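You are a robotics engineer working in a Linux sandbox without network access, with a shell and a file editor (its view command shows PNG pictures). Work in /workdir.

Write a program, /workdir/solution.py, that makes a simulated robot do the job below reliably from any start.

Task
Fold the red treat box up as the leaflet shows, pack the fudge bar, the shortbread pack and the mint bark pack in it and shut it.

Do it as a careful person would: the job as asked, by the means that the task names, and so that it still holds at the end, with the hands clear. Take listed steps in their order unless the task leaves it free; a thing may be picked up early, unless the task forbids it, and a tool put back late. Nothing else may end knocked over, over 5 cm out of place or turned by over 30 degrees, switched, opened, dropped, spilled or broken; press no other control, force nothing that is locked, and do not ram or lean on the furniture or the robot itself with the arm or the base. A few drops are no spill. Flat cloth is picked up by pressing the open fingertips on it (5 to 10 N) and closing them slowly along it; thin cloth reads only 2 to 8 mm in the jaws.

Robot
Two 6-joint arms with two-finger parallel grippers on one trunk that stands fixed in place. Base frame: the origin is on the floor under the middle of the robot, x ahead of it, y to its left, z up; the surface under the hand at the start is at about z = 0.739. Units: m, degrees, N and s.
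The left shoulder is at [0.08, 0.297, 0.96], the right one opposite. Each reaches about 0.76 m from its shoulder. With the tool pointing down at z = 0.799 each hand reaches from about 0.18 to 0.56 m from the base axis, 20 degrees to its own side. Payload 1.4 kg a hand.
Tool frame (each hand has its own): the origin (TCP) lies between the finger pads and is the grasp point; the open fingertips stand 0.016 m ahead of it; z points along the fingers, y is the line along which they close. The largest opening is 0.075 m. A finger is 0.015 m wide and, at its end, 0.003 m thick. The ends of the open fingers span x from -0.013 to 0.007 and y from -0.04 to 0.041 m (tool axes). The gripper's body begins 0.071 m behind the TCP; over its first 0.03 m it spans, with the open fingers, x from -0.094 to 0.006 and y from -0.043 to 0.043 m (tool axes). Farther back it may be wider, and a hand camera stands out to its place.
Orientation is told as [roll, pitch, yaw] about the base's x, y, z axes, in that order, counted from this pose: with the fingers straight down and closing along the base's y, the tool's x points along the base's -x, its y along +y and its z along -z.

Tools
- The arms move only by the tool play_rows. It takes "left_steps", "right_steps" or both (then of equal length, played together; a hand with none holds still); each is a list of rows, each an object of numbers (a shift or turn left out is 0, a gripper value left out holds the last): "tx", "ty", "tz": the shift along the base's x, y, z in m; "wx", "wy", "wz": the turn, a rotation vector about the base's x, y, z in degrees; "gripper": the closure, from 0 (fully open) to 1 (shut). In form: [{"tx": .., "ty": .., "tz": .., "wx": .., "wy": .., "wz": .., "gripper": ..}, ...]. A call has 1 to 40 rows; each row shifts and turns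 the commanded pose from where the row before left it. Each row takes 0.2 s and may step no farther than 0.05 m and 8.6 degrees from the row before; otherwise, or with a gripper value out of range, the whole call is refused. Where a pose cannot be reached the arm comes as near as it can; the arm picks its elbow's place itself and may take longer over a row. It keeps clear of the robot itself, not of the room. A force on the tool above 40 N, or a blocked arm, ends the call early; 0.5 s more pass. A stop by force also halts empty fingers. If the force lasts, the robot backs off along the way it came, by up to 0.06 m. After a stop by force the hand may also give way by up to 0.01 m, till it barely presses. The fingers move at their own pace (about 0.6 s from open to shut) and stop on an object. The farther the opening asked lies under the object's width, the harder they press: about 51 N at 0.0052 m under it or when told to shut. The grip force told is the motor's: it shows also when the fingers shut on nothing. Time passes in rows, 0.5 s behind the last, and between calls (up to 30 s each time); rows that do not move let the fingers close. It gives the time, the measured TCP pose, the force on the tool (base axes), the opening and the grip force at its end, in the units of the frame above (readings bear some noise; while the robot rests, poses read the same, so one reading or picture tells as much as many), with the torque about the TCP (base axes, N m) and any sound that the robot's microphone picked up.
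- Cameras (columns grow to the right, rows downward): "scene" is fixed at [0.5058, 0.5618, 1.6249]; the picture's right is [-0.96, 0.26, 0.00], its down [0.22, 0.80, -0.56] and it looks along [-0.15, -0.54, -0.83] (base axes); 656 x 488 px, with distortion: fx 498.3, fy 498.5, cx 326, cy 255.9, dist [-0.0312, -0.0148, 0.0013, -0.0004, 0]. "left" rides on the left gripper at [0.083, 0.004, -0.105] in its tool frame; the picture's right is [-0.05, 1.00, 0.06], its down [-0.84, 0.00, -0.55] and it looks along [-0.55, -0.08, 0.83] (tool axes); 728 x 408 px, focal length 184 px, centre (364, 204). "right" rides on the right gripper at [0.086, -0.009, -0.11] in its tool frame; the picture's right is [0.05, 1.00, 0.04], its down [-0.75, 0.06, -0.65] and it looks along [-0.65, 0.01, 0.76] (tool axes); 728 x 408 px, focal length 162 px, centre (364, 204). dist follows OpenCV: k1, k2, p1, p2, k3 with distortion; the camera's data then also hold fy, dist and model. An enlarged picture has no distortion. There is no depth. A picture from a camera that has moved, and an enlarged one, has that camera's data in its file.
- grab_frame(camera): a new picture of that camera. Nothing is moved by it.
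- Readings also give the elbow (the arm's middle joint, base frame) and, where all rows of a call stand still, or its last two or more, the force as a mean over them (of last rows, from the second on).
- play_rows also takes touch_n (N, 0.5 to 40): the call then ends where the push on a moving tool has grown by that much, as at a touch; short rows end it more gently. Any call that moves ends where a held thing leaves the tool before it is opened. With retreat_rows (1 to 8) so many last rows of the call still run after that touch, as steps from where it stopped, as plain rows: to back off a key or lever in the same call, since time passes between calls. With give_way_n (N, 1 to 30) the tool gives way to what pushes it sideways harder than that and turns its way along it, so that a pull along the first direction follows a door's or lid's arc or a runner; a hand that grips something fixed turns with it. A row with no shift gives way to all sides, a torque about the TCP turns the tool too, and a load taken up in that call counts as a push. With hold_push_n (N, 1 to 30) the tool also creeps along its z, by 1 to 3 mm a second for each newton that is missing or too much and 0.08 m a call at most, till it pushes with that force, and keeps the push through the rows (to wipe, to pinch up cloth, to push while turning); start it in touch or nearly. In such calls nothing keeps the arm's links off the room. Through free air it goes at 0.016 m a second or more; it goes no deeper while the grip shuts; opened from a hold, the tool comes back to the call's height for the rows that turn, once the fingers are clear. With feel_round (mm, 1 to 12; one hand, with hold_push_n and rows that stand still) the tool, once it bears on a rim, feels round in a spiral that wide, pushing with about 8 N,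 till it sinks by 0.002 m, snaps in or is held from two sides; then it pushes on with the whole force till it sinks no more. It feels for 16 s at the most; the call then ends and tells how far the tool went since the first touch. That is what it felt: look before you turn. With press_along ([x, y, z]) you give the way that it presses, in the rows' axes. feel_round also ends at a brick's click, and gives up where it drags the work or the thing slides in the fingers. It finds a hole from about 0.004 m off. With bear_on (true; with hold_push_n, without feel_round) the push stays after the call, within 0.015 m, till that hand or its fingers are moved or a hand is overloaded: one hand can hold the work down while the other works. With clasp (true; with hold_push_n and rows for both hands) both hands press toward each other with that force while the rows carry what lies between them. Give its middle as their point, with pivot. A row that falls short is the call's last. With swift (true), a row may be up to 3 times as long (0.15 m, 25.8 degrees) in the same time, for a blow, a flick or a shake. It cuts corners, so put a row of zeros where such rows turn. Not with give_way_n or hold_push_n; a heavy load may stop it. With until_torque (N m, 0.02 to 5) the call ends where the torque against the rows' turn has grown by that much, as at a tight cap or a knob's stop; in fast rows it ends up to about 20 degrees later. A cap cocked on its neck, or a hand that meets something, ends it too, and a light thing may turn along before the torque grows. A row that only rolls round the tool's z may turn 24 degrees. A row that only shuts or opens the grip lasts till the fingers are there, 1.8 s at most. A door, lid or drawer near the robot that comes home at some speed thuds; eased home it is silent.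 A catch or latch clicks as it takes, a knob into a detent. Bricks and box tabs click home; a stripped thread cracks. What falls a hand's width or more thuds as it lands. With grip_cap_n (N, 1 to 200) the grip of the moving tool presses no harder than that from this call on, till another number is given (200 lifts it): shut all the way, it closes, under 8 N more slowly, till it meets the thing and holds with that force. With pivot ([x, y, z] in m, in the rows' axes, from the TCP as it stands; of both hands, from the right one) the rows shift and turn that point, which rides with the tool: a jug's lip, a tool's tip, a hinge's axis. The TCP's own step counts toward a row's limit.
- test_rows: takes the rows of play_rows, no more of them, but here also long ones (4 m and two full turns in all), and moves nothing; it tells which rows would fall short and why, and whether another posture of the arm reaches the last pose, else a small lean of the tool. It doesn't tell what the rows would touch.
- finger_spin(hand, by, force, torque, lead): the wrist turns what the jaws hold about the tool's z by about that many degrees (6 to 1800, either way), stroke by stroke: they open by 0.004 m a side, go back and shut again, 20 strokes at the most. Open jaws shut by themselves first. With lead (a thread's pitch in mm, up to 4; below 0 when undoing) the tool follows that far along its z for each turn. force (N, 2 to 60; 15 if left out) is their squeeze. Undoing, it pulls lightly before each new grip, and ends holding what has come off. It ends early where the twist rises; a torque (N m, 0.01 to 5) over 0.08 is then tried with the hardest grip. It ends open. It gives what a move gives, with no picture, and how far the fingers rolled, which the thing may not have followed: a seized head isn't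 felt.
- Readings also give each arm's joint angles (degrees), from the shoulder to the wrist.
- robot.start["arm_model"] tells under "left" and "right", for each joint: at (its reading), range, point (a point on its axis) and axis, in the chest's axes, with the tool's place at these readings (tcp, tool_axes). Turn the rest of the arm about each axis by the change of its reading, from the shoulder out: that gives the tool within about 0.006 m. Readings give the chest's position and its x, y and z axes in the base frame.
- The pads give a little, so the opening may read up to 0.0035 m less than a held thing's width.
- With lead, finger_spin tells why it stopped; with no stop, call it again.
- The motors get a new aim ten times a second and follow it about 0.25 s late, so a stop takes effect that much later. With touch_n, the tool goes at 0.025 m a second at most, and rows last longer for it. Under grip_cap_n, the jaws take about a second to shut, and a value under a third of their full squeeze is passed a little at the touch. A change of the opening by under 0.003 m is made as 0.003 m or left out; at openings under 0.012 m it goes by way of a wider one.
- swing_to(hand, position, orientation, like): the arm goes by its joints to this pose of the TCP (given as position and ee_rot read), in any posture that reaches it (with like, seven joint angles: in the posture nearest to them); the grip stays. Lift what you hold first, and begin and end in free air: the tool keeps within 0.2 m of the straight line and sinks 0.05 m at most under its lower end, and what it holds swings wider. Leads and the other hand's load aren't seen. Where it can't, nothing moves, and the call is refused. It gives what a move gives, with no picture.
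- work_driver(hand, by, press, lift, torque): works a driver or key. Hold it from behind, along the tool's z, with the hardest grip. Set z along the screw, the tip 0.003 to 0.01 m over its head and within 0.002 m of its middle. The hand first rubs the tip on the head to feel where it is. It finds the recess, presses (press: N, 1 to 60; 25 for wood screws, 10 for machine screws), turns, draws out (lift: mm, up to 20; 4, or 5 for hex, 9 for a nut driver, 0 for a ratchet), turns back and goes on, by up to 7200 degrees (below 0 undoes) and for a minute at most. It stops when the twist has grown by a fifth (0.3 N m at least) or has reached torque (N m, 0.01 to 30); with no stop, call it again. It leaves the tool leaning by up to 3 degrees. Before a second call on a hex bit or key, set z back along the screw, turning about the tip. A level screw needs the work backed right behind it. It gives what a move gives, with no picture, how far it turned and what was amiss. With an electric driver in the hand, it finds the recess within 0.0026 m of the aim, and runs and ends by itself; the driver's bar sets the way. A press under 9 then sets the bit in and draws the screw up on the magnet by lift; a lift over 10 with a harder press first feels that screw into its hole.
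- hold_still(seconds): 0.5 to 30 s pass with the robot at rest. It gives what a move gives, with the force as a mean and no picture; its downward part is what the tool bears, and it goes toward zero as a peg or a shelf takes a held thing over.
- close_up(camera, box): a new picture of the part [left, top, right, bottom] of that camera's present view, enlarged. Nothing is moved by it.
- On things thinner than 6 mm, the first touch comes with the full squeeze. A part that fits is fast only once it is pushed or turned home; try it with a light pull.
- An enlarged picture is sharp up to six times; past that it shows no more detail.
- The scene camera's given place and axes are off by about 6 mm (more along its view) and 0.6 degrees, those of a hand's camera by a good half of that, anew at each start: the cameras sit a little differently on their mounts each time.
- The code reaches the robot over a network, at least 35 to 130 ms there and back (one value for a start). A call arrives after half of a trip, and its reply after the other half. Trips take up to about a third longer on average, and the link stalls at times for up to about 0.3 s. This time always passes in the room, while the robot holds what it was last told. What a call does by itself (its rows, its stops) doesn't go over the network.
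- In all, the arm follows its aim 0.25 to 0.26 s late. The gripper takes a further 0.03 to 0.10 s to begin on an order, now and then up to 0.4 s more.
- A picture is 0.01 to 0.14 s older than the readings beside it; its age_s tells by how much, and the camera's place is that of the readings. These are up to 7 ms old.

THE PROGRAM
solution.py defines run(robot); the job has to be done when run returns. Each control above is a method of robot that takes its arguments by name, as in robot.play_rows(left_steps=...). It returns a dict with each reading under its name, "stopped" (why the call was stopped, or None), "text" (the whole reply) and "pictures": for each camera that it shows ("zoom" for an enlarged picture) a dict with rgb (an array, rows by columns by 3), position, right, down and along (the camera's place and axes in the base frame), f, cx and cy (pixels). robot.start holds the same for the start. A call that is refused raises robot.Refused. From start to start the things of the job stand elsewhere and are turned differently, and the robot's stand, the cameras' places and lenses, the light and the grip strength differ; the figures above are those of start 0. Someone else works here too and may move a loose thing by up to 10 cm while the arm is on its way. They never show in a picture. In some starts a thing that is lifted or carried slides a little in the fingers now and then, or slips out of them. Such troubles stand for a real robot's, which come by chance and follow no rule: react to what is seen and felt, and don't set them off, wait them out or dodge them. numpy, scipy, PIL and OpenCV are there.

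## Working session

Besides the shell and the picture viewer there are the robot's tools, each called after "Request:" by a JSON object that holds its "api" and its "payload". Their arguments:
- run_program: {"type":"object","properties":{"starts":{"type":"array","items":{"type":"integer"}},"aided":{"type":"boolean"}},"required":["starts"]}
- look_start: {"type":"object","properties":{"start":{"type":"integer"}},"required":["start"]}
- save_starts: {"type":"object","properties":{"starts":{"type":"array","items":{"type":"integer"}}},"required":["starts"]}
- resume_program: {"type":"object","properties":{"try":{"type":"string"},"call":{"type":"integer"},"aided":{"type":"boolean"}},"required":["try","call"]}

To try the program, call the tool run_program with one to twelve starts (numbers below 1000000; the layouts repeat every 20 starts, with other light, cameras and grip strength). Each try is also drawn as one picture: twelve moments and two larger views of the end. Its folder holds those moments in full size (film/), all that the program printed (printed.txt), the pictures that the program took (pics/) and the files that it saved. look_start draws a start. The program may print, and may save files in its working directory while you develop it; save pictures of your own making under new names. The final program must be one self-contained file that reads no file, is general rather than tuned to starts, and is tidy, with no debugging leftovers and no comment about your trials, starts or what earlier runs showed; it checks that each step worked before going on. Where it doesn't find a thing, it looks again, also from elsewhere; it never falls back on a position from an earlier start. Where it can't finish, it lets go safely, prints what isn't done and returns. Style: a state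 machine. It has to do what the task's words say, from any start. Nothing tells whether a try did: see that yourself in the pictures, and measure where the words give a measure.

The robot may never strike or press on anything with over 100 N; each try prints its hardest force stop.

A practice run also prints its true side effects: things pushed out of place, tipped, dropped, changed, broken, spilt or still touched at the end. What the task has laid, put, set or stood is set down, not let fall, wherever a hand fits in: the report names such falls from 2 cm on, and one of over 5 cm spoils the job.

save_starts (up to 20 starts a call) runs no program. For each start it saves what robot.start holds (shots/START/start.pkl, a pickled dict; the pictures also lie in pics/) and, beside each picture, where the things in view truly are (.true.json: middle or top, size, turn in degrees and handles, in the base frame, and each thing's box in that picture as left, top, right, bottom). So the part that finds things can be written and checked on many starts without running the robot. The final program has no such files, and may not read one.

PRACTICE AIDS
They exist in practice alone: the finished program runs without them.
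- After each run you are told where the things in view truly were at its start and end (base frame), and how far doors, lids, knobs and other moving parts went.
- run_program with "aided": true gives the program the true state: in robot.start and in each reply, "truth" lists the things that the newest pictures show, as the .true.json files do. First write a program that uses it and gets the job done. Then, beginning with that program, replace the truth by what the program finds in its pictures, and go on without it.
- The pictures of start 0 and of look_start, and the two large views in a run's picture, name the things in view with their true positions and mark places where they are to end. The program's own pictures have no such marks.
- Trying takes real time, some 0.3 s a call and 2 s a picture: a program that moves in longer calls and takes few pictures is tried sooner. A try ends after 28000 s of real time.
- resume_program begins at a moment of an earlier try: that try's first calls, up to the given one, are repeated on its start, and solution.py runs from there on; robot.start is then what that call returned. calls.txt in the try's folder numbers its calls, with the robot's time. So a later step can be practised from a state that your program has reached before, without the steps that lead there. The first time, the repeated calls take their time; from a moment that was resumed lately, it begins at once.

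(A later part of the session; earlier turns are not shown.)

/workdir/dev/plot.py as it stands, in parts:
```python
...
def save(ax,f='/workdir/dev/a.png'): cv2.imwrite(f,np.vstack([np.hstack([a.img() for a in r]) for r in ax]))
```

```bash
cd /workdir && cat src/j_job.py; sed -n 1,40p solution.py
```

```text
# ---- The job ----

def raised_sides(scene, angle=55):
    return [name for name in ('side+', 'side-') if scene.angles[name] > angle]


def mover(scene):
    """The kind of step by which the box can be moved, if any."""
    return Drag if raised_sides(scene) else Shove if raised_sides(scene, 15) else None


def footprint(scene):
    """Points of the card that are low enough to meet a pack."""
    frames = panel_frames(scene.box, scene.angles)
    middles = [apply(T, np.r_[np.mean(panel[3], axis=0), 0] * MM) for T, panel in zip(frames, PANELS.values())]
    points = np.r_[rim_points(frames)[::3], middles]
    return points[points[:, 2] < scene.box[2, 3] + 0.03]


def pack_gap(places, tree):
    """How far a pack, or each of a stack of them, lies from the points in a tree."""
    return tree.query(apply(places, PACK_SPINE)[..., :2])[0].min(axis=-1) - PACK_HALF[1]


def rehearse(steps, scene):
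    """How many of the steps can be done in a row, how well, and the points where card and hands come low."""
    count, merit, low = 0, 0.0, []
    with suppress(Trouble):
        for step in steps:
            for part in step.plan(scene):
                merit += part.merit
                low += [apply(key.stop(scene.box, part.attitude).pose, hand_spheres(key.opening * MM)[0])
                        for key in part.role.keys]
            count, scene = count + 1, scene.after(step.outcome)
    low = np.reshape(low, (-1, 3))
    return count, merit, low[low[:, 2] < scene.box[2, 3] + 0.04]


def best_place(box):
    """Between the two arms, with the lid to the side that it is nearer to."""
    facing = 0 if abs(heading(box)) < 90 else 180
    return pose(turn(UP, facing), [0.395, -0.035 * cos(facing), box[2, 3]])


def working_places(scene):
    """Places that the box might be moved to, the likeliest first."""
    if mover(scene) is not Drag:
        return [scene.box @ pose(None, [side_of(name) * way, 0, 0])
                for name in raised_sides(scene, 15) for way in (0.09, 0.06)]
    best = best_place(scene.box)
    offsets = np.array(list(itertools.product(range(-2, 5), range(-7, 8), range(-3, 4)))) * [0.013, 0.025, 6]
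    goals = pose(spin(2, np.radians(heading(best) + offsets[:, 2])), offsets * [1, 1, 0] + best[:3, 3])
    pressed = np.array([(0, -100, 0), (0, 285, 0), (66, 0, 0), (-66, 0, 0)]) * MM
    overhangs = np.maximum(0.02 - scene.room.inset(apply(goals, pressed)), 0).max(axis=1)
    return goals[np.argsort(np.linalg.norm(np.c_[offsets, overhangs] / [0.025, 0.06, 10, 0.015], axis=1))]


def open_places(scene):
    """The working places to which the way is free, each with the ground that is swept to get there."""
    least = min(0.015, scene.room.clearance((footprint(scene), 0)) - 0.005)
    for goal in working_places(scene):
        swept = np.concatenate([apply(blend(scene.box, goal, s) @ inverse(scene.box), footprint(scene))
                                for s in np.linspace(0, 1, 12)])
        on_table = scene._replace(box=goal).supports([(40, 0, 0), (-40, 0, 0), (0, 110, 0)])
        if on_table and scene.room.clearance((swept, 0)) > least:
            yield goal, swept


def rearrangement(bench, steps):
    """Steps that take the box to where most of the given ones can be done, and packs out of their way."""
    scene, options = bench.scene._replace(packs={}), []
    for goal, swept in itertools.chain([(scene.box, footprint(scene))], open_places(scene)):
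        drags = [] if goal is scene.box else [mover(scene)(bench, goal)]
        dragged, effort, _ = rehearse(drags, scene)
        if dragged == len(drags):
            count, merit, low = rehearse(steps, scene._replace(box=goal))
            needed = np.r_[swept, low]
            asides = [SetAside(bench, name, needed)
                      for name, T in bench.packs.items() if pack_gap(T, KDTree(needed[:, :2])) < 0.015]
            lopsided = max(abs(goal[1, 3] - best_place(goal)[1, 3]) - 0.03, 0)
            options.append((count, merit + effort - 3 * len(drags) - 2 * len(asides) - 150 * lopsided, asides + drags))
            counts = [option[0] for option in options]
            if counts.count(len(steps)) >= 4 or sum(counts) + len(counts) > 300:
                break
    rearrangement.debug = [(o[0], round(o[1]), len(o[2])) for o in options]  # DEV
    return max(options, key=lambda option: option[:2])[2]


def leaflet(bench):
    """The steps in the leaflet's order; of the two sides, the one that is easier to reach comes first."""
    signs = (('+', 1), ('-', -1))
    sides = [Fold(bench, 'fold a side wall up', 'side' + mark, crease=(86.5 * sign, 0, 90 - 90 * sign),
                  length=49, shifts=(0, 28, -28, 55, -55), goal=94, enough=88, tilt=35) for mark, sign in signs]
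    sides.sort(key=lambda step: rehearse([step], bench.scene._replace(packs={}))[:2], reverse=True)
    return [*sides,
            *(Ear(bench, 'fold a front ear in', 'front ear' + mark) for mark, _ in signs),
            Fold(bench, 'ease the inner wall off the table', 'inner', crease=(0, -144, -90),
                 length=50, shifts=(0, 20, -20), goal=90, enough=8, tilt=26),
            Front(bench),
            *(Ear(bench, 'fold a back ear in', 'back ear' + mark) for mark, _ in signs),
            *(Fold(bench, 'fold a lid wing up', 'wing' + mark, crease=(82.2 * sign, 240, 90 - 90 * sign),
                   length=40.6, shifts=(0, 22, -22), goal=100, enough=90) for mark, sign in signs),
            Fold(bench, 'fold the lid flap up', 'flap', crease=(0, 313.8, 90),
                 length=40.2, shifts=(0, 22, -22), goal=58, enough=52),
            Lift(bench), Stand(bench), *(Pack(bench, name) for name in PACK_HUES), Shut(bench), Nudge(bench)]


class Job:
    """The state machine. Each state is a method that returns the next state, or None at the end."""
    MOST_SETBACKS = 40

    def __init__(self, robot):
        self.bench = Bench(robot)
        self.agenda = None
        self.parts = []
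        self.weighed = {None}

    def newly_movable(self):
        return mover(self.bench.scene) not in self.weighed

    def survey(self):
        self.bench.survey()
        self.agenda = leaflet(self.bench)
        return self.choose

    def choose(self):
        if not self.agenda:
            return self.leave
        step = self.agenda[0]
        if step.done():
            return self.advance
        return self.give_up if step.tried >= step.tries or step.troubles >= 8 else self.plan

    def advance(self):
        self.agenda.pop(0).finish()
        self.bench.planner.shunned, self.parts = [], []
        return self.rearrange if self.agenda and self.newly_movable() else self.choose

    def give_up(self):
        return self.advance if self.agenda[0].optional else self.leave

    def plan(self):
        step = self.agenda[0]
        step.prepare()
        try:
            self.parts = step.plan(self.bench.scene)
        except Trouble as trouble:
            if step.remedies >= 3:
                print(f'Cannot {step.title}: {trouble}.')
                return self.give_up
            return self.rearrange
        awkward = sum(part.merit for part in self.parts) < -18
        return self.rearrange if awkward and (self.newly_movable() or not step.remedies) else self.act

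    def rearrange(self):
        step = self.agenda[0]
        step.remedies += 1
        self.weighed.add(mover(self.bench.scene))
        self.agenda[:0] = step.remedy(self.agenda)
        return self.choose

    def act(self):
        for hand in HANDS:
            if [part.hand for part in self.parts] != [hand]:
                self.bench.park(hand)
        try:
            self.agenda[0].act(*self.parts)
        except Outdated:
            self.agenda[0].troubles += 1
            return self.choose
        return self.check

    def check(self):
        doubts = self.agenda[0].doubts()
        for helper in self.parts[1:]:
            self.bench.park(helper.hand)
        if doubts is not None:
            self.bench.inspect(self.parts[0].hand, doubts)
        if not self.agenda[0].advanced():
            self.bench.planner.shunned += self.parts
        return self.choose

    def recover(self):
        if self.agenda is None:
            return self.leave
        self.agenda[0].troubles += 1
        for part in self.parts:
            self.bench.withdraw(part.hand)
        return self.check if self.parts and self.agenda[0].troubles < 8 else self.choose

    def leave(self):
        for hand in HANDS:
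            with suppress(Trouble):
                self.bench.withdraw(hand)
                self.bench.park(hand)

    def run(self):
        state, setbacks = self.survey, 0
        while state:
            try:
                state = state()
            except Exception as trouble:
                print(f'Setback: {trouble}.')
                if state == self.leave:
                    break
                setbacks += 1
                state = self.recover if setbacks < self.MOST_SETBACKS else self.leave
        self.report()

    def report(self):
        if self.agenda is None:
            print('Not done: the whole job.')
        elif self.agenda:
            print(f'Not done: {"; ".join(step.title for step in self.agenda)}.')
        else:
            print('The box is folded, packed and shut.')


def run(robot):
    Job(robot).run()
"""Folds the red treat box as its leaflet shows, packs the three treats into it and shuts it.

Job, at the end of this file, is the state machine: it surveys the table, and then takes each Step of
the leaflet through plan, act and check until the pictures show that the step has worked. The steps
rest on a Bench, which joins a Tracker (the box and its creases, seen by the cameras), a Planner
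(hands, attitudes and free ways) and a Rig (the arms' moves).
"""
import itertools
import math
import re
from contextlib import suppress
from typing import NamedTuple

import cv2
import numpy as np
from scipy import ndimage
from scipy.spatial import KDTree
from scipy.spatial.transform import Rotation


# ---- Geometry and kinematics ----

MM = 0.001
UP = np.array([0.0, 0.0, 1.0])
TOOL_DOWN = np.diag([-1.0, 1.0, -1.0])


def unit(v):
    v = np.asarray(v, float)
    return v / np.linalg.norm(v, axis=-1, keepdims=True)


def cos(degrees):
    return math.cos(math.radians(degrees))


def sin(degrees):
    return math.sin(math.radians(degrees))
```

```bash
cd /workdir && cmp solution.py dev/sol_100_final.py && echo same; grep -n -E "DEV|truth|open\(|pickle|P\(" solution.py | head; tail -5 solution.py; ls runs | tail -3
```

```text
same
362:    """One arm: its readings, its commanded pose and the errors that lie between them and the truth.
            print('The box is folded, packed and shut.')


def run(robot):
    Job(robot).run()
097_start56
098_start56
099_start56
```

Request:
{"api": "run_program", "payload": {"starts": [60,61,62,64,65,66,67,69,70,71], "aided": false}}

```text
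start 60: the program ran to its end; ended at 1456 s after 826 calls; force stops 0; side effects: none; picture: runs/100_start60/film.png
truly, at the start (base frame, m): red treat box middle [0.432, 0.033, 0.74], turned 143.0 degrees; fudge bar middle [0.417, 0.298, 0.749], turned -160.0 degrees; red treat box inside top [0.431, 0.031, 0.742], turned 143.0 degrees; shortbread pack middle [0.589, 0.283, 0.749], turned 120.0 degrees; mint bark pack middle [0.274, -0.37, 0.749], turned -85.0 degrees; red treat box lid middle [0.295, -0.148, 0.74], turned to 0.0 degrees (shut 90.0, open 0.0); red treat box back wall middle [0.362, -0.06, 0.74], turned to -0.0 degrees (shut 90.0, open 0.0); red treat box right lid wing middle [0.212, -0.09, 0.74], turned to 0.0 degrees (shut 90.0, open 0.0); red treat box left lid wing middle [0.373, -0.212, 0.74], turned to 0.0 degrees (shut 90.0, open 0.0); red treat box right back ear middle [0.273, 0.008, 0.74], turned to 0.0 degrees (shut 90.0, open 0.0); red treat box right front ear middle [0.414, 0.194, 0.74], turned to -0.0 degrees (shut 90.0, open 0.0); red treat box left back ear middle [0.45, -0.126, 0.74], turned to 0.0 degrees (shut 90.0, open 0.0); red treat box lid flap middle [0.23, -0.233, 0.74], turned to 0.0 degrees (shut 90.0, open 0.0); red treat box right side middle [0.343, 0.1, 0.74], turned to 0.0 degrees (shut 90.0, open 0.0); red treat box left side middle [0.52, -0.034, 0.74], turned to 0.0 degrees (shut 90.0, open 0.0); red treat box front wall middle [0.502, 0.126, 0.74], turned to -0.0 degrees (shut 90.0, open 0.0)
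truly, at the end (base frame, m): red treat box middle [0.35, 0.011, 0.74], turned 177.0 degrees; fudge bar middle [0.354, 0.053, 0.752], turned 177.0 degrees; red treat box inside top [0.349, 0.009, 0.742], turned 177.0 degrees; shortbread pack middle [0.349, 0.002, 0.752], turned 177.0 degrees; mint bark pack middle [0.351, -0.048, 0.752], turned 177.0 degrees; green cup middle [0.346, -0.603, 0.821], turned -110.0 degrees
truly, parts that move: red treat box lid turns from 90 (shut) to 0 (open) degrees: 0 at the start, -1.2 to 94.6 on the way, 94.6 at the end; red treat box back wall turns from 90 (shut) to 0 (open) degrees: -0 at the start, -0.4 to 90.5 on the way, 87.6 at the end; red treat box right lid wing turns from 90 (shut) to 0 (open) degrees: 0 at the start, 0 to 160.4 on the way, 88.4 at the end; red treat box left lid wing turns from 90 (shut) to 0 (open) degrees: 0 at the start, 0 to 164.8 on the way, 90.2 at the end; red treat box right back ear turns from 90 (shut) to 0 (open) degrees: 0 at the start, -43 to 172 on the way, 89.5 at the end; red treat box right front ear turns from 90 (shut) to 0 (open) degrees: -0 at the start, -42.5 to 167 on the way, 89.6 at the end; red treat box left back ear turns from 90 (shut) to 0 (open) degrees: 0 at the start, -72.9 to 172 on the way, 89.5 at the end; red treat box lid flap turns from 90 (shut) to 0 (open) degrees: 0 at the start, 0 to 111 on the way, 85.1 at the end
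The box is folded, packed and shut.

start 61: the program ran to its end; ended at 1329 s after 747 calls; force stops 0; side effects: none; picture: runs/100_start61/film.png
truly, at the start (base frame, m): red treat box middle [0.365, 0.037, 0.74], turned -179.0 degrees; fudge bar middle [0.206, 0.441, 0.749], turned -117.0 degrees; red treat box inside top [0.365, 0.035, 0.742], turned -179.0 degrees; shortbread pack middle [0.525, 0.138, 0.748], turned -92.0 degrees; mint bark pack middle [0.586, -0.322, 0.748], turned 9.0 degrees; red treat box inner wall middle [0.362, 0.208, 0.74], turned to 0.0 degrees (shut 90.0, open 0.0); red treat box wall top middle [0.363, 0.181, 0.74], turned to -0.0 degrees (shut 90.0, open 0.0); red treat box front wall middle [0.363, 0.153, 0.74], turned to -0.0 degrees (shut 90.0, open 0.0); red treat box right front ear middle [0.252, 0.153, 0.74], turned to -0.0 degrees (shut 90.0, open 0.0); red treat box left front ear middle [0.474, 0.156, 0.74], turned to -0.0 degrees (shut 90.0, open 0.0); red treat box right back ear middle [0.255, -0.081, 0.74], turned to 0.0 degrees (shut 90.0, open 0.0); red treat box right lid wing middle [0.267, -0.195, 0.74], turned to 0.0 degrees (shut 90.0, open 0.0); red treat box back wall middle [0.366, -0.08, 0.74], turned to -0.0 degrees (shut 90.0, open 0.0); red treat box right side middle [0.253, 0.035, 0.74], turned to 0.0 degrees (shut 90.0, open 0.0); red treat box lid middle [0.368, -0.191, 0.74], turned to 0.0 degrees (shut 90.0, open 0.0); red treat box left side middle [0.476, 0.038, 0.74], turned to 0.0 degrees (shut 90.0, open 0.0)
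truly, at the end (base frame, m): red treat box middle [0.393, 0.041, 0.74], turned -180.0 degrees; fudge bar middle [0.396, 0.082, 0.752], turned -180.0 degrees; shortbread pack middle [0.395, 0.031, 0.751], turned -180.0 degrees; mint bark pack middle [0.397, -0.019, 0.751], turned 0.0 degrees
truly, parts that move: red treat box inner wall turns from 90 (shut) to 0 (open) degrees: 0 at the start, -0.2 to 110 on the way, 90.4 at the end; red treat box wall top turns from 90 (shut) to 0 (open) degrees: -0 at the start, -0 to 96.5 on the way, 88.8 at the end; red treat box front wall turns from 90 (shut) to 0 (open) degrees: -0 at the start, -0.1 to 90.6 on the way, 89.4 at the end; red treat box right front ear turns from 90 (shut) to 0 (open) degrees: -0 at the start, -35.7 to 166.7 on the way, 89.6 at the end; red treat box left front ear turns from 90 (shut) to 0 (open) degrees: -0 at the start, -32.9 to 160.1 on the way, 89.6 at the end; red treat box right back ear turns from 90 (shut) to 0 (open) degrees: 0 at the start, -35.9 to 172 on the way, 89.6 at the end; red treat box right lid wing turns from 90 (shut) to 0 (open) degrees: 0 at the start, 0 to 162.1 on the way, 89.7 at the end; red treat box back wall turns from 90 (shut) to 0 (open) degrees: -0 at the start, -0.3 to 90.5 on the way, 87.6 at the end
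Setback: a hand fell short of its path.
The box is folded, packed and shut.

start 62: the program ran to its end; ended at 1277 s after 738 calls; force stops 0; side effects: none; picture: runs/100_start62/film.png
truly, at the start (base frame, m): red treat box middle [0.376, 0.206, 0.74], turned 174.0 degrees; fudge bar middle [0.338, 0.698, 0.749], turned -114.0 degrees; red treat box inside top [0.375, 0.204, 0.742], turned 174.0 degrees; shortbread pack middle [0.401, 0.523, 0.748], turned -37.0 degrees; mint bark pack middle [0.435, -0.249, 0.748], turned 144.0 degrees; red treat box right lid wing middle [0.251, -0.013, 0.74], turned to 0.0 degrees (shut 90.0, open 0.0); red treat box lid middle [0.352, -0.02, 0.74], turned to 0.0 degrees (shut 90.0, open 0.0); red treat box right back ear middle [0.253, 0.103, 0.74], turned to 0.0 degrees (shut 90.0, open 0.0); red treat box right front ear middle [0.277, 0.334, 0.74], turned to -0.0 degrees (shut 90.0, open 0.0); red treat box back wall middle [0.364, 0.09, 0.74], turned to -0.0 degrees (shut 90.0, open 0.0); red treat box lid flap middle [0.341, -0.126, 0.74], turned to 0.0 degrees (shut 90.0, open 0.0); red treat box right side middle [0.265, 0.218, 0.74], turned to 0.0 degrees (shut 90.0, open 0.0); red treat box front wall middle [0.388, 0.322, 0.74], turned to -0.0 degrees (shut 90.0, open 0.0); red treat box wall top middle [0.391, 0.349, 0.74], turned to -0.0 degrees (shut 90.0, open 0.0); red treat box inner wall middle [0.394, 0.377, 0.74], turned to 0.0 degrees (shut 90.0, open 0.0); red treat box left lid wing middle [0.452, -0.034, 0.74], turned to 0.0 degrees (shut 90.0, open 0.0)
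truly, at the end (base frame, m): red treat box middle [0.38, 0.077, 0.74], turned 176.0 degrees; fudge bar middle [0.383, 0.12, 0.752], turned 176.0 degrees; shortbread pack middle [0.379, 0.068, 0.751], turned -4.0 degrees; mint bark pack middle [0.377, 0.017, 0.751], turned 176.0 degrees; flour canister middle [0.133, 0.689, 0.8], turned -11.0 degrees
truly, parts that move: red treat box right lid wing turns from 90 (shut) to 0 (open) degrees: 0 at the start, 0 to 166.7 on the way, 89.8 at the end; red treat box lid turns from 90 (shut) to 0 (open) degrees: 0 at the start, -1.2 to 94.6 on the way, 94.6 at the end; red treat box right back ear turns from 90 (shut) to 0 (open) degrees: 0 at the start, -42.7 to 172 on the way, 89.5 at the end; red treat box right front ear turns from 90 (shut) to 0 (open) degrees: -0 at the start, -42.4 to 161.5 on the way, 89.6 at the end; red treat box back wall turns from 90 (shut) to 0 (open) degrees: -0 at the start, -0.1 to 90.5 on the way, 87.6 at the end; red treat box lid flap turns from 90 (shut) to 0 (open) degrees: 0 at the start, 0 to 112.1 on the way, 85.1 at the end; red treat box right side turns from 90 (shut) to 0 (open) degrees: 0 at the start, 0 to 152.7 on the way, 89.6 at the end; red treat box front wall turns from 90 (shut) to 0 (open) degrees: -0 at the start, -0.1 to 90.5 on the way, 89.4 at the end
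The box is folded, packed and shut.

start 64: the program ran to its end; ended at 1311 s after 757 calls; force stops 0; side effects: none; picture: runs/100_start64/film.png
truly, at the start (base frame, m): red treat box middle [0.259, 0.23, 0.734], turned -177.0 degrees; fudge bar middle [0.383, -0.27, 0.743], turned -125.0 degrees; red treat box inside top [0.26, 0.229, 0.735], turned -177.0 degrees; shortbread pack middle [0.332, 0.585, 0.742], turned 92.0 degrees; mint bark pack middle [0.232, 0.583, 0.742], turned -10.0 degrees; red treat box lid middle [0.273, 0.003, 0.734], turned to 0.0 degrees (shut 90.0, open 0.0); red treat box left front ear middle [0.363, 0.354, 0.734], turned to -0.0 degrees (shut 90.0, open 0.0); red treat box back wall middle [0.266, 0.114, 0.734], turned to -0.0 degrees (shut 90.0, open 0.0); red treat box inner wall middle [0.249, 0.402, 0.734], turned to 0.0 degrees (shut 90.0, open 0.0); red treat box wall top middle [0.251, 0.374, 0.734], turned to -0.0 degrees (shut 90.0, open 0.0); red treat box front wall middle [0.253, 0.346, 0.734], turned to -0.0 degrees (shut 90.0, open 0.0); red treat box right lid wing middle [0.172, -0.006, 0.734], turned to 0.0 degrees (shut 90.0, open 0.0); red treat box left lid wing middle [0.374, 0.006, 0.734], turned to 0.0 degrees (shut 90.0, open 0.0); red treat box right back ear middle [0.156, 0.108, 0.734], turned to 0.0 degrees (shut 90.0, open 0.0); red treat box left back ear middle [0.377, 0.121, 0.734], turned to 0.0 degrees (shut 90.0, open 0.0); red treat box lid flap middle [0.28, -0.103, 0.734], turned to 0.0 degrees (shut 90.0, open 0.0)
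truly, at the end (base frame, m): red treat box middle [0.38, 0.048, 0.734], turned 177.0 degrees; fudge bar middle [0.378, 0.087, 0.746], turned 178.0 degrees; shortbread pack middle [0.379, 0.039, 0.745], turned -2.0 degrees; mint bark pack middle [0.375, -0.009, 0.745], turned -3.0 degrees
truly, parts that move: red treat box lid turns from 90 (shut) to 0 (open) degrees: 0 at the start, -1.3 to 94.6 on the way, 94.6 at the end; red treat box left front ear turns from 90 (shut) to 0 (open) degrees: -0 at the start, -28.1 to 158.5 on the way, 89.6 at the end; red treat box back wall turns from 90 (shut) to 0 (open) degrees: -0 at the start, -0.2 to 90.5 on the way, 87.6 at the end; red treat box inner wall turns from 90 (shut) to 0 (open) degrees: 0 at the start, 0 to 109.3 on the way, 90.1 at the end; red treat box wall top turns from 90 (shut) to 0 (open) degrees: -0 at the start, -0 to 96.2 on the way, 89 at the end; red treat box front wall turns from 90 (shut) to 0 (open) degrees: -0 at the start, -0.1 to 90.6 on the way, 89.4 at the end; red treat box right lid wing turns from 90 (shut) to 0 (open) degrees: 0 at the start, 0 to 167 on the way, 90.2 at the end; red treat box left lid wing turns from 90 (shut) to 0 (open) degrees: 0 at the start, 0 to 165.2 on the way, 89.5 at the end
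The box is folded, packed and shut.

start 65: the program ran to its end; ended at 1324 s after 763 calls; force stops 0; side effects: none; picture: runs/100_start65/film.png
truly, at the start (base frame, m): red treat box middle [0.342, -0.081, 0.738], turned -24.0 degrees; fudge bar middle [0.31, -0.481, 0.747], turned -73.0 degrees; red treat box inside top [0.343, -0.08, 0.739], turned -24.0 degrees; shortbread pack middle [0.531, 0.285, 0.747], turned -159.0 degrees; mint bark pack middle [0.309, 0.314, 0.747], turned 44.0 degrees; red treat box left lid wing middle [0.344, 0.17, 0.738], turned to 0.0 degrees (shut 90.0, open 0.0); red treat box lid middle [0.435, 0.126, 0.738], turned to 0.0 degrees (shut 90.0, open 0.0); red treat box left back ear middle [0.288, 0.07, 0.738], turned to 0.0 degrees (shut 90.0, open 0.0); red treat box back wall middle [0.39, 0.025, 0.738], turned to -0.0 degrees (shut 90.0, open 0.0); red treat box lid flap middle [0.478, 0.223, 0.738], turned to 0.0 degrees (shut 90.0, open 0.0); red treat box front wall middle [0.294, -0.187, 0.738], turned to -0.0 degrees (shut 90.0, open 0.0); red treat box right lid wing middle [0.529, 0.088, 0.738], turned to 0.0 degrees (shut 90.0, open 0.0); red treat box wall top middle [0.283, -0.213, 0.738], turned to -0.0 degrees (shut 90.0, open 0.0); red treat box inner wall middle [0.272, -0.238, 0.738], turned to 0.0 degrees (shut 90.0, open 0.0); red treat box left front ear middle [0.193, -0.143, 0.738], turned to -0.0 degrees (shut 90.0, open 0.0); red treat box left side middle [0.241, -0.036, 0.738], turned to 0.0 degrees (shut 90.0, open 0.0)
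truly, at the end (base frame, m): flour canister middle [0.213, -0.654, 0.797], turned 11.0 degrees; spray bottle middle [0.42, -0.69, 0.871], turned 110.0 degrees
truly, parts that move: red treat box left lid wing turns from 90 (shut) to 0 (open) degrees: 0 at the start, 0 to 163.1 on the way, 89.8 at the end; red treat box lid turns from 90 (shut) to 0 (open) degrees: 0 at the start, -1.2 to 94.6 on the way, 94.6 at the end; red treat box left back ear turns from 90 (shut) to 0 (open) degrees: 0 at the start, -36.7 to 172 on the way, 89.5 at the end; red treat box back wall turns from 90 (shut) to 0 (open) degrees: -0 at the start, -0.1 to 90.5 on the way, 87.6 at the end; red treat box lid flap turns from 90 (shut) to 0 (open) degrees: 0 at the start, 0 to 114.6 on the way, 85.1 at the end; red treat box front wall turns from 90 (shut) to 0 (open) degrees: -0 at the start, -0.1 to 90.6 on the way, 89.4 at the end; red treat box right lid wing turns from 90 (shut) to 0 (open) degrees: 0 at the start, 0 to 167.6 on the way, 93.6 at the end; red treat box wall top turns from 90 (shut) to 0 (open) degrees: -0 at the start, -0 to 96.4 on the way, 89.2 at the end
The box is folded, packed and shut.

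start 66: the program ran to its end; ended at 1398 s after 807 calls; force stops 1, the hardest at 40 N; side effects: none; picture: runs/100_start66/film.png
truly, at the start (base frame, m): red treat box middle [0.436, 0.048, 0.738], turned -172.0 degrees; fudge bar middle [0.561, 0.334, 0.746], turned 70.0 degrees; red treat box inside top [0.437, 0.046, 0.739], turned -172.0 degrees; shortbread pack middle [0.259, 0.422, 0.747], turned 155.0 degrees; mint bark pack middle [0.66, -0.362, 0.747], turned 22.0 degrees; red treat box right back ear middle [0.342, -0.082, 0.738], turned to 0.0 degrees (shut 90.0, open 0.0); red treat box right side middle [0.326, 0.033, 0.738], turned to 0.0 degrees (shut 90.0, open 0.0); red treat box right front ear middle [0.31, 0.149, 0.738], turned to -0.0 degrees (shut 90.0, open 0.0); red treat box inner wall middle [0.413, 0.218, 0.738], turned to 0.0 degrees (shut 90.0, open 0.0); red treat box wall top middle [0.417, 0.191, 0.738], turned to -0.0 degrees (shut 90.0, open 0.0); red treat box front wall middle [0.421, 0.163, 0.738], turned to -0.0 degrees (shut 90.0, open 0.0); red treat box right lid wing middle [0.367, -0.194, 0.738], turned to 0.0 degrees (shut 90.0, open 0.0); red treat box back wall middle [0.452, -0.067, 0.738], turned to -0.0 degrees (shut 90.0, open 0.0); red treat box left front ear middle [0.53, 0.179, 0.738], turned to -0.0 degrees (shut 90.0, open 0.0); red treat box lid middle [0.467, -0.177, 0.738], turned to 0.0 degrees (shut 90.0, open 0.0); red treat box left side middle [0.546, 0.063, 0.738], turned to 0.0 degrees (shut 90.0, open 0.0)
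truly, at the end (base frame, m): red treat box middle [0.386, 0.024, 0.738], turned 175.0 degrees; powdered sugar canister middle [0.571, 0.58, 0.837], turned 78.0 degrees
truly, parts that move: red treat box right back ear turns from 90 (shut) to 0 (open) degrees: 0 at the start, -35.6 to 172 on the way, 89.5 at the end; red treat box right side turns from 90 (shut) to 0 (open) degrees: 0 at the start, 0 to 150.3 on the way, 89.6 at the end; red treat box right front ear turns from 90 (shut) to 0 (open) degrees: -0 at the start, -35.2 to 163.4 on the way, 89.6 at the end; red treat box inner wall turns from 90 (shut) to 0 (open) degrees: 0 at the start, 0 to 119.6 on the way, 90.7 at the end; red treat box wall top turns from 90 (shut) to 0 (open) degrees: -0 at the start, -0 to 90.3 on the way, 88.4 at the end; red treat box front wall turns from 90 (shut) to 0 (open) degrees: -0 at the start, -0.1 to 90.6 on the way, 89.4 at the end; red treat box right lid wing turns from 90 (shut) to 0 (open) degrees: 0 at the start, 0 to 162.5 on the way, 89.6 at the end; red treat box back wall turns from 90 (shut) to 0 (open) degrees: -0 at the start, -0.1 to 90.5 on the way, 87.6 at the end
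Setback: a hand fell short of its path.
The box is folded, packed and shut.

start 67: the program ran to its end; ended at 1375 s after 778 calls; force stops 0; side effects: none; picture: runs/100_start67/film.png
truly, at the start (base frame, m): red treat box middle [0.323, -0.112, 0.736], turned -33.0 degrees; fudge bar middle [0.367, 0.24, 0.745], turned -141.0 degrees; red treat box inside top [0.324, -0.11, 0.738], turned -33.0 degrees; shortbread pack middle [0.691, 0.205, 0.745], turned 79.0 degrees; mint bark pack middle [0.268, -0.46, 0.745], turned 151.0 degrees; red treat box left back ear middle [0.293, 0.046, 0.736], turned to 0.0 degrees (shut 90.0, open 0.0); red treat box left lid wing middle [0.364, 0.137, 0.736], turned to 0.0 degrees (shut 90.0, open 0.0); red treat box back wall middle [0.387, -0.014, 0.736], turned to -0.0 degrees (shut 90.0, open 0.0); red treat box lid middle [0.447, 0.079, 0.736], turned to 0.0 degrees (shut 90.0, open 0.0); red treat box left side middle [0.23, -0.051, 0.736], turned to 0.0 degrees (shut 90.0, open 0.0); red treat box front wall middle [0.26, -0.209, 0.736], turned to -0.0 degrees (shut 90.0, open 0.0); red treat box wall top middle [0.244, -0.232, 0.736], turned to -0.0 degrees (shut 90.0, open 0.0); red treat box inner wall middle [0.229, -0.255, 0.736], turned to 0.0 degrees (shut 90.0, open 0.0); red treat box lid flap middle [0.506, 0.168, 0.736], turned to 0.0 degrees (shut 90.0, open 0.0); red treat box right front ear middle [0.352, -0.271, 0.736], turned to -0.0 degrees (shut 90.0, open 0.0); red treat box right back ear middle [0.479, -0.075, 0.736], turned to 0.0 degrees (shut 90.0, open 0.0)
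truly, at the end (base frame, m): red treat box middle [0.397, -0.076, 0.736], turned 0.0 degrees; red treat box inside top [0.397, -0.074, 0.738], turned 0.0 degrees; powdered sugar canister middle [0.575, -0.516, 0.835], turned -34.0 degrees
truly, parts that move: red treat box left back ear turns from 90 (shut) to 0 (open) degrees: 0 at the start, -34.8 to 171.2 on the way, 89.8 at the end; red treat box left lid wing turns from 90 (shut) to 0 (open) degrees: 0 at the start, 0 to 168.6 on the way, 90.2 at the end; red treat box back wall turns from 90 (shut) to 0 (open) degrees: -0 at the start, -0.1 to 90.5 on the way, 87.6 at the end; red treat box lid turns from 90 (shut) to 0 (open) degrees: 0 at the start, -1.3 to 94.6 on the way, 94.6 at the end; red treat box left side turns from 90 (shut) to 0 (open) degrees: 0 at the start, 0 to 150.4 on the way, 89.6 at the end; red treat box front wall turns from 90 (shut) to 0 (open) degrees: -0 at the start, -0.1 to 90.5 on the way, 89.4 at the end; red treat box wall top turns from 90 (shut) to 0 (open) degrees: -0 at the start, -0 to 95.6 on the way, 89.2 at the end; red treat box inner wall turns from 90 (shut) to 0 (open) degrees: 0 at the start, 0 to 106 on the way, 89.9 at the end
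Setback: the fudge bar is not in the jaws.
The box is folded, packed and shut.

start 69: the program ran to its end; ended at 1517 s after 827 calls; force stops 0; side effects: none; picture: runs/100_start69/film.png
truly, at the start (base frame, m): red treat box middle [0.438, 0.17, 0.735], turned -140.0 degrees; fudge bar middle [0.628, 0.537, 0.743], turned -41.0 degrees; red treat box inside top [0.439, 0.169, 0.737], turned -140.0 degrees; shortbread pack middle [0.409, 0.458, 0.744], turned -118.0 degrees; mint bark pack middle [0.588, -0.238, 0.744], turned -121.0 degrees; red treat box right side middle [0.353, 0.099, 0.735], turned to 0.0 degrees (shut 90.0, open 0.0); red treat box right back ear middle [0.427, 0.01, 0.735], turned to 0.0 degrees (shut 90.0, open 0.0); red treat box inner wall middle [0.329, 0.302, 0.735], turned to 0.0 degrees (shut 90.0, open 0.0); red treat box wall top middle [0.346, 0.281, 0.735], turned to -0.0 degrees (shut 90.0, open 0.0); red treat box front wall middle [0.364, 0.26, 0.735], turned to -0.0 degrees (shut 90.0, open 0.0); red treat box right front ear middle [0.278, 0.189, 0.735], turned to -0.0 degrees (shut 90.0, open 0.0); red treat box left front ear middle [0.449, 0.331, 0.735], turned to -0.0 degrees (shut 90.0, open 0.0); red treat box right lid wing middle [0.508, -0.072, 0.735], turned to 0.0 degrees (shut 90.0, open 0.0); red treat box back wall middle [0.513, 0.081, 0.735], turned to -0.0 degrees (shut 90.0, open 0.0); red treat box left side middle [0.524, 0.241, 0.735], turned to 0.0 degrees (shut 90.0, open 0.0); red treat box lid middle [0.584, -0.005, 0.735], turned to 0.0 degrees (shut 90.0, open 0.0)
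truly, at the end (base frame, m): red treat box middle [0.447, 0.08, 0.735], turned -177.0 degrees; red treat box inside top [0.447, 0.079, 0.737], turned -177.0 degrees
truly, parts that move: red treat box right side turns from 90 (shut) to 0 (open) degrees: 0 at the start, 0 to 150.5 on the way, 89.6 at the end; red treat box right back ear turns from 90 (shut) to 0 (open) degrees: 0 at the start, -34.7 to 170.1 on the way, 89.6 at the end; red treat box inner wall turns from 90 (shut) to 0 (open) degrees: 0 at the start, 0 to 124 on the way, 93.6 at the end; red treat box wall top turns from 90 (shut) to 0 (open) degrees: -0 at the start, -0 to 87.3 on the way, 85.5 at the end; red treat box front wall turns from 90 (shut) to 0 (open) degrees: -0 at the start, -0.2 to 90.6 on the way, 89.4 at the end; red treat box right front ear turns from 90 (shut) to 0 (open) degrees: -0 at the start, -34.3 to 167.2 on the way, 89.6 at the end; red treat box left front ear turns from 90 (shut) to 0 (open) degrees: -0 at the start, -29.7 to 167.3 on the way, 89.6 at the end; red treat box right lid wing turns from 90 (shut) to 0 (open) degrees: 0 at the start, 0 to 163.4 on the way, 88.7 at the end
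The box is folded, packed and shut.

start 70: the program ran to its end; ended at 1341 s after 744 calls; force stops 0; side effects: none; picture: runs/100_start70/film.png
truly, at the start (base frame, m): red treat box middle [0.429, 0.049, 0.747], turned 150.0 degrees; fudge bar middle [0.408, 0.343, 0.756], turned -162.0 degrees; red treat box inside top [0.428, 0.047, 0.748], turned 150.0 degrees; shortbread pack middle [0.311, -0.4, 0.755], turned -109.0 degrees; mint bark pack middle [0.743, 0.368, 0.755], turned -44.0 degrees; red treat box right front ear middle [0.39, 0.206, 0.747], turned to -0.0 degrees (shut 90.0, open 0.0); red treat box back wall middle [0.371, -0.053, 0.747], turned to -0.0 degrees (shut 90.0, open 0.0); red treat box lid middle [0.317, -0.149, 0.747], turned to 0.0 degrees (shut 90.0, open 0.0); red treat box right side middle [0.332, 0.103, 0.747], turned to 0.0 degrees (shut 90.0, open 0.0); red treat box right back ear middle [0.275, 0.003, 0.747], turned to 0.0 degrees (shut 90.0, open 0.0); red treat box right lid wing middle [0.227, -0.102, 0.747], turned to 0.0 degrees (shut 90.0, open 0.0); red treat box front wall middle [0.486, 0.15, 0.747], turned to -0.0 degrees (shut 90.0, open 0.0); red treat box left lid wing middle [0.403, -0.202, 0.747], turned to 0.0 degrees (shut 90.0, open 0.0); red treat box left back ear middle [0.468, -0.107, 0.747], turned to 0.0 degrees (shut 90.0, open 0.0); red treat box wall top middle [0.5, 0.174, 0.747], turned to -0.0 degrees (shut 90.0, open 0.0); red treat box inner wall middle [0.513, 0.198, 0.747], turned to 0.0 degrees (shut 90.0, open 0.0)
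truly, at the end (base frame, m): red treat box middle [0.385, 0.045, 0.747], turned 177.0 degrees; spray bottle middle [0.291, -0.606, 0.88], turned -5.0 degrees
truly, parts that move: red treat box right front ear turns from 90 (shut) to 0 (open) degrees: -0 at the start, -36.8 to 172 on the way, 89.6 at the end; red treat box back wall turns from 90 (shut) to 0 (open) degrees: -0 at the start, -0.1 to 90.5 on the way, 87.6 at the end; red treat box lid turns from 90 (shut) to 0 (open) degrees: 0 at the start, -1.3 to 94.6 on the way, 94.6 at the end; red treat box right side turns from 90 (shut) to 0 (open) degrees: 0 at the start, 0 to 151.2 on the way, 89.6 at the end; red treat box right back ear turns from 90 (shut) to 0 (open) degrees: 0 at the start, -37.1 to 172 on the way, 89.5 at the end; red treat box right lid wing turns from 90 (shut) to 0 (open) degrees: 0 at the start, 0 to 164.8 on the way, 89 at the end; red treat box front wall turns from 90 (shut) to 0 (open) degrees: -0 at the start, -0.1 to 90.7 on the way, 89.4 at the end; red treat box left lid wing turns from 90 (shut) to 0 (open) degrees: 0 at the start, 0 to 165.2 on the way, 89.7 at the end
The box is folded, packed and shut.

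start 71: the program ran to its end; ended at 1311 s after 714 calls; force stops 0; side effects: none; picture: runs/100_start71/film.png
truly, at the start (base frame, m): red treat box middle [0.322, 0.017, 0.734], turned -12.0 degrees; fudge bar middle [0.635, 0.124, 0.743], turned -117.0 degrees; red treat box inside top [0.322, 0.019, 0.736], turned -12.0 degrees; shortbread pack middle [0.256, -0.316, 0.742], turned 33.0 degrees; mint bark pack middle [0.521, 0.318, 0.742], turned -44.0 degrees; red treat box wall top middle [0.291, -0.124, 0.734], turned to -0.0 degrees (shut 90.0, open 0.0); red treat box front wall middle [0.297, -0.096, 0.734], turned to -0.0 degrees (shut 90.0, open 0.0); red treat box inner wall middle [0.285, -0.15, 0.734], turned to 0.0 degrees (shut 90.0, open 0.0); red treat box right front ear middle [0.405, -0.121, 0.734], turned to -0.0 degrees (shut 90.0, open 0.0); red treat box left front ear middle [0.188, -0.074, 0.734], turned to -0.0 degrees (shut 90.0, open 0.0); red treat box back wall middle [0.347, 0.131, 0.734], turned to -0.0 degrees (shut 90.0, open 0.0); red treat box left back ear middle [0.239, 0.154, 0.734], turned to 0.0 degrees (shut 90.0, open 0.0); red treat box right side middle [0.431, -0.007, 0.734], turned to 0.0 degrees (shut 90.0, open 0.0); red treat box left side middle [0.213, 0.041, 0.734], turned to -0.0 degrees (shut 90.0, open 0.0); red treat box left lid wing middle [0.273, 0.264, 0.734], turned to 0.0 degrees (shut 90.0, open 0.0); red treat box lid middle [0.371, 0.239, 0.734], turned to 0.0 degrees (shut 90.0, open 0.0)
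truly, at the end (base frame, m): red treat box middle [0.388, -0.078, 0.734], turned 0.0 degrees; red treat box inside top [0.388, -0.076, 0.736], turned 0.0 degrees; spray bottle middle [0.227, -0.524, 0.868], turned 153.0 degrees; copper tumbler middle [0.539, -0.519, 0.817], turned -149.0 degrees; red treat box wall top middle [0.388, -0.166, 0.783], turned to 89.2 degrees (shut 90.0, open 0.0); red treat box left front ear middle [0.33, -0.166, 0.759], turned to 89.6 degrees (shut 90.0, open 0.0); red treat box front wall middle [0.388, -0.17, 0.759], turned to 89.4 degrees (shut 90.0, open 0.0); red treat box inner wall middle [0.388, -0.162, 0.759], turned to 89.9 degrees (shut 90.0, open 0.0); red treat box lid flap middle [0.388, -0.158, 0.757], turned to 85.1 degrees (shut 90.0, open 0.0)
truly, parts that move: red treat box wall top turns from 90 (shut) to 0 (open) degrees: -0 at the start, -0 to 97.3 on the way, 89.2 at the end; red treat box front wall turns from 90 (shut) to 0 (open) degrees: -0 at the start, -0.1 to 90.5 on the way, 89.4 at the end; red treat box inner wall turns from 90 (shut) to 0 (open) degrees: 0 at the start, 0 to 103.8 on the way, 89.9 at the end; red treat box right front ear turns from 90 (shut) to 0 (open) degrees: -0 at the start, -30.5 to 169.4 on the way, 89.6 at the end; red treat box left front ear turns from 90 (shut) to 0 (open) degrees: -0 at the start, -29.3 to 166.5 on the way, 89.6 at the end; red treat box back wall turns from 90 (shut) to 0 (open) degrees: -0 at the start, -0.1 to 90.5 on the way, 87.6 at the end; red treat box left back ear turns from 90 (shut) to 0 (open) degrees: 0 at the start, -29.7 to 172 on the way, 89.5 at the end; red treat box right side turns from 90 (shut) to 0 (open) degrees: 0 at the start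, 0 to 149.3 on the way, 89.6 at the end
The box is folded, packed and shut.
```

```bash
cd /workdir
ls runs/100_start69 runs/100_start69/film; head -5 runs/100_start69/calls.txt | cut -c1-250; for d in runs/100_start*; do echo $d $(grep -c -i click $d/calls.txt) $(grep -c -i thud $d/calls.txt) $(ls $d/pics | wc -l); done; grep -h -i "heard" runs/095_start*/out.txt | sort | uniq -c; for d in runs/095_start*; do echo $d; grep -A1 -i "heard" $d/out.txt | cut -c1-120;  tail -1 $d/out.txt | cut -c1-160; done
```

```text
runs/100_start69:
calls.txt
film
film.png
pics
printed.txt
solution.py

runs/100_start69/film:
00_0s.png
01_43s.png
02_98s.png
03_142s.png
04_204s.png
05_321s.png
06_509s.png
07_735s.png
08_908s.png
09_1063s.png
10_1311s.png
11_1517s.png
1 3.9 s play_rows
2 4.7 s swing_to
3 9.2 s play_rows
4 10.0 s swing_to
5 10.1 s close_up
runs/100_start60 0 0 414
runs/100_start61 0 0 368
runs/100_start62 0 0 362
runs/100_start64 0 0 382
runs/100_start65 0 0 366
runs/100_start66 0 0 396
runs/100_start67 0 0 396
runs/100_start69 0 0 406
runs/100_start70 0 0 378
runs/100_start71 0 0 352
      9 NOTE ['heard: click, click']
runs/095_start49
NOTE ['heard: click, click']
do 372 L(49 -89 7) e(0 -1 -3) F(0 1 27) o12/1 inner=96 top=84
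END 744 t1311 side+=90 inner=95 top=84 be+=90 front=89 fe+=90 fe-=90 wing+=89 back=88 side-=90 lid=95 be-=90 flap=85 wing-=94
runs/095_start51
NOTE ['heard: click, click']
do 363 R(-53 -89 8) e(-4 -1 -2) F(-1 2 28) o12/1 top=90 inner=91
END 718 t1239 back=88 lid=95 front=89 top=88 be+=90 be-=90 wing+=89 inner=91 wing-=90 fe+=90 fe-=90 side+=90 side-=90 flap=85
runs/095_start52
NOTE ['heard: click, click']
do 368 R(-51 -90 7) e(-2 -2 -3) F(0 1 28) o12/1 inner=90 top=90
END 716 t1281 lid=95 flap=85 wing-=90 wing+=91 back=88 be-=90 be+=90 fe-=90 inner=91 top=88 side-=90 side+=90 front=89 fe+=90
runs/095_start53
NOTE ['heard: click, click']
do 372 R(-50 -89 7) e(-1 0 -3) F(1 1 28) o12/1 top=90 inner=91 side+=89
END 876 t1519 fe-=90 top=88 front=89 inner=91 side-=90 fe+=90 side+=90 be-=90 back=88 flap=85 be+=90 wing-=90 lid=95 wing+=91
runs/095_start54
NOTE ['heard: click, click']
do 342 L(52 -88 14) e(3 0 3) F(1 1 6) o8/54
END 721 t1264 lid=95 flap=85 wing+=90 wing-=91 back=88 be+=89 be-=90 side+=90 side-=90 fe+=90 front=89 top=89 inner=90 fe-=90
runs/095_start55
NOTE ['heard: click, click']
do 383 R(-47 -86 11) e(3 2 1) F(7 4 1) o12/0 top=81 inner=98
END 720 t1238 lid=95 wing-=93 side-=90 back=88 be-=90 fe-=90 flap=85 wing+=90 front=89 top=89 be+=90 side+=90 inner=90 fe+=90
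runs/095_start56
END 505 t948 be+=-8 side+=85 back=0 fe+=88 wing+=0 lid=0 front=-0 top=1 inner=12 be-=-9 side-=87 wing-=0 flap=0 fe-=86
runs/095_start57
NOTE ['heard: click, click']
do 334 L(48 -88 12) e(-2 0 2) F(4 0 18) o12/0 inner=96 top=83
END 705 t1242 back=88 be+=89 lid=95 fe+=90 side+=90 wing+=89 be-=90 wing-=92 side-=90 flap=85 front=89 inner=90 top=89 fe-=90
runs/095_start58
NOTE ['heard: click, click']
do 380 L(49 -89 7) e(0 -1 -4) F(-2 2 27) o12/1 top=87 inner=93
END 735 t1315 be+=90 top=87 front=89 inner=92 fe+=90 back=88 side+=90 wing+=90 lid=95 fe-=90 be-=90 wing-=90 side-=90 flap=85
runs/095_start63
NOTE ['heard: click, click']
do 366 L(48 -88 12) e(-1 0 2) F(1 1 5) o12/0
END 834 t1538 flap=85 wing+=88 lid=95 side+=90 wing-=89 be+=90 fe+=90 back=88 front=89 top=89 be-=89 inner=90 fe-=90 side-=90
```

View /workdir/runs/100_start69/film.png

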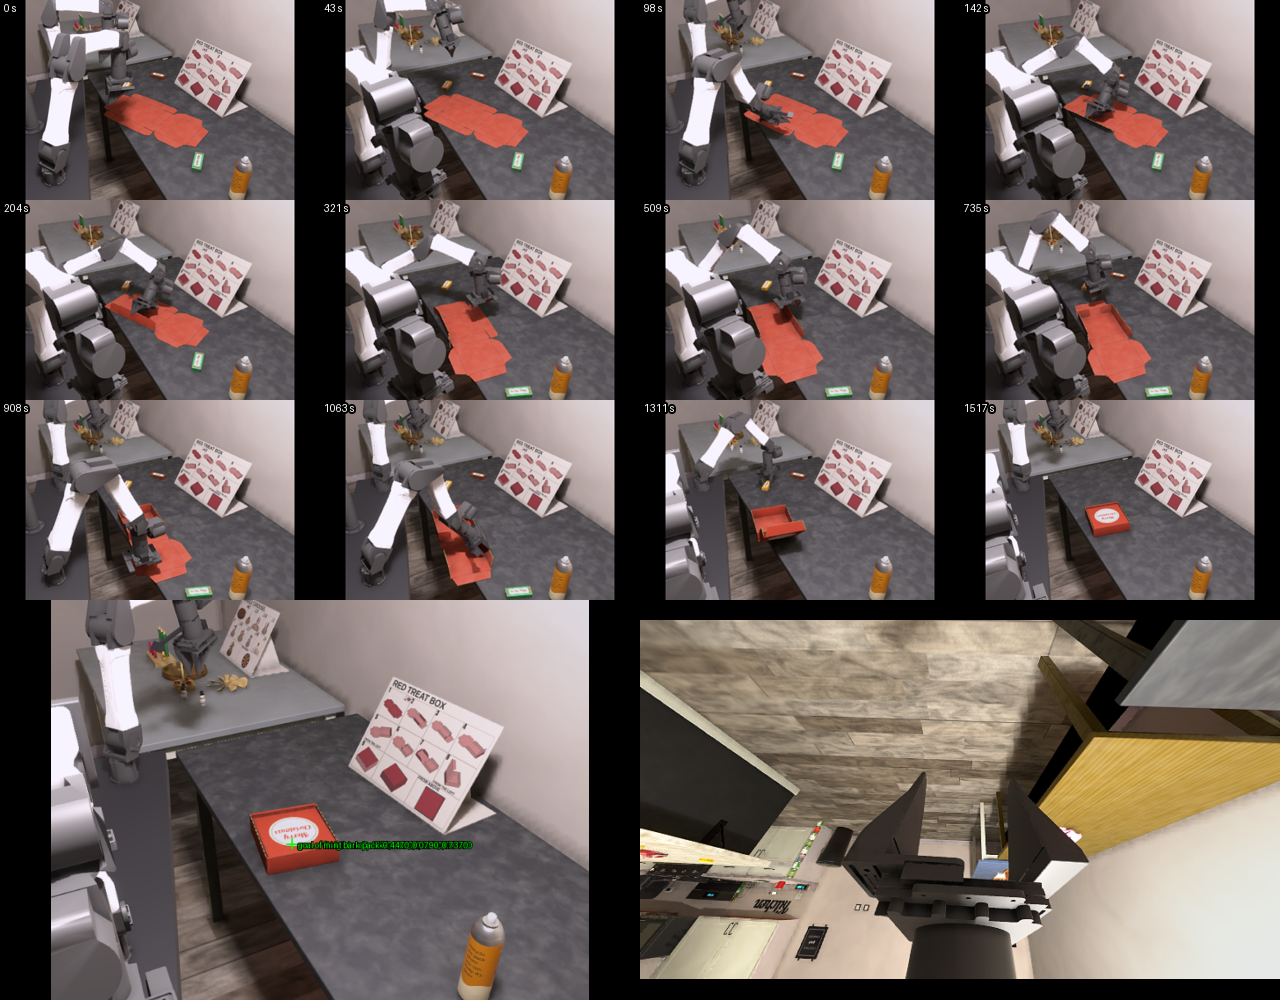

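```bash
cd /workdir && for s in 60 61 62 64 65 66 67 69 70 71; do echo $s $(ls runs/100_start$s/pics | grep png | grep -v -E "zoom|scene" | tail -9 | tr '\n' ' '); done; ls runs/100_start69/pics | tail -12
```

```text
60 806_left.png 815_left.png 819_left.png 828_left.png 836_left.png 842_left.png 855_left.png 878_right.png 882_right.png
61 717_left.png 733_left.png 734_right.png 740_left.png 749_left.png 757_left.png 763_left.png 778_left.png 804_right.png
62 709_left.png 718_left.png 726_left.png 730_left.png 740_left.png 748_left.png 754_left.png 768_left.png 796_right.png
64 730_left.png 738_left.png 744_right.png 753_right.png 761_right.png 767_left.png 781_left.png 809_right.png 813_right.png
65 734_left.png 743_left.png 752_left.png 758_right.png 765_right.png 773_right.png 779_right.png 794_right.png 821_left.png
66 784_left.png 785_right.png 791_left.png 801_left.png 809_left.png 815_left.png 829_left.png 859_right.png 863_right.png
67 750_left.png 759_left.png 767_left.png 771_left.png 781_left.png 789_left.png 795_right.png 808_right.png 836_left.png
69 799_left.png 808_left.png 816_left.png 822_left.png 836_left.png 866_right.png 870_right.png 876_left.png 882_left.png
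70 719_right.png 727_right.png 733_left.png 742_left.png 750_left.png 756_left.png 771_left.png 794_right.png 798_right.png
71 678_left.png 692_left.png 696_left.png 705_left.png 713_left.png 720_right.png 734_right.png 763_left.png 767_left.png
869_zoom.json
869_zoom.png
870_right.json
870_right.png
875_zoom.json
875_zoom.png
876_left.json
876_left.png
881_zoom.json
881_zoom.png
882_left.json
882_left.png
```

```bash
cd /workdir && python3 - <<'EOF'
from PIL import Image, ImageDraw
import glob
last={60:'836_left',61:'757_left',62:'748_left',64:'761_right',65:'773_right',66:'809_left',67:'789_left',69:'816_left',70:'750_left',71:'713_left'}
W,H=400,290
im=Image.new('RGB',(4*W,5*H))
for i,(s,n) in enumerate(last.items()):
    a=Image.open(f'runs/100_start{s}/pics/{n}.png').crop((174,0,554,275)).resize((W,H))
    b=Image.open(sorted(glob.glob(f'runs/100_start{s}/film/*.png'))[-1]).resize((W,H))
    x,y=(i%2)*2*W,(i//2)*H
    im.paste(a,(x,y)); im.paste(b,(x+W,y))
    d=ImageDraw.Draw(im); d.rectangle((x,y,x+24,y+14),fill='black'); d.text((x+4,y+2),str(s),fill='white')
im.save('dev/check100.png')
EOF
```

```text
(no output)
```

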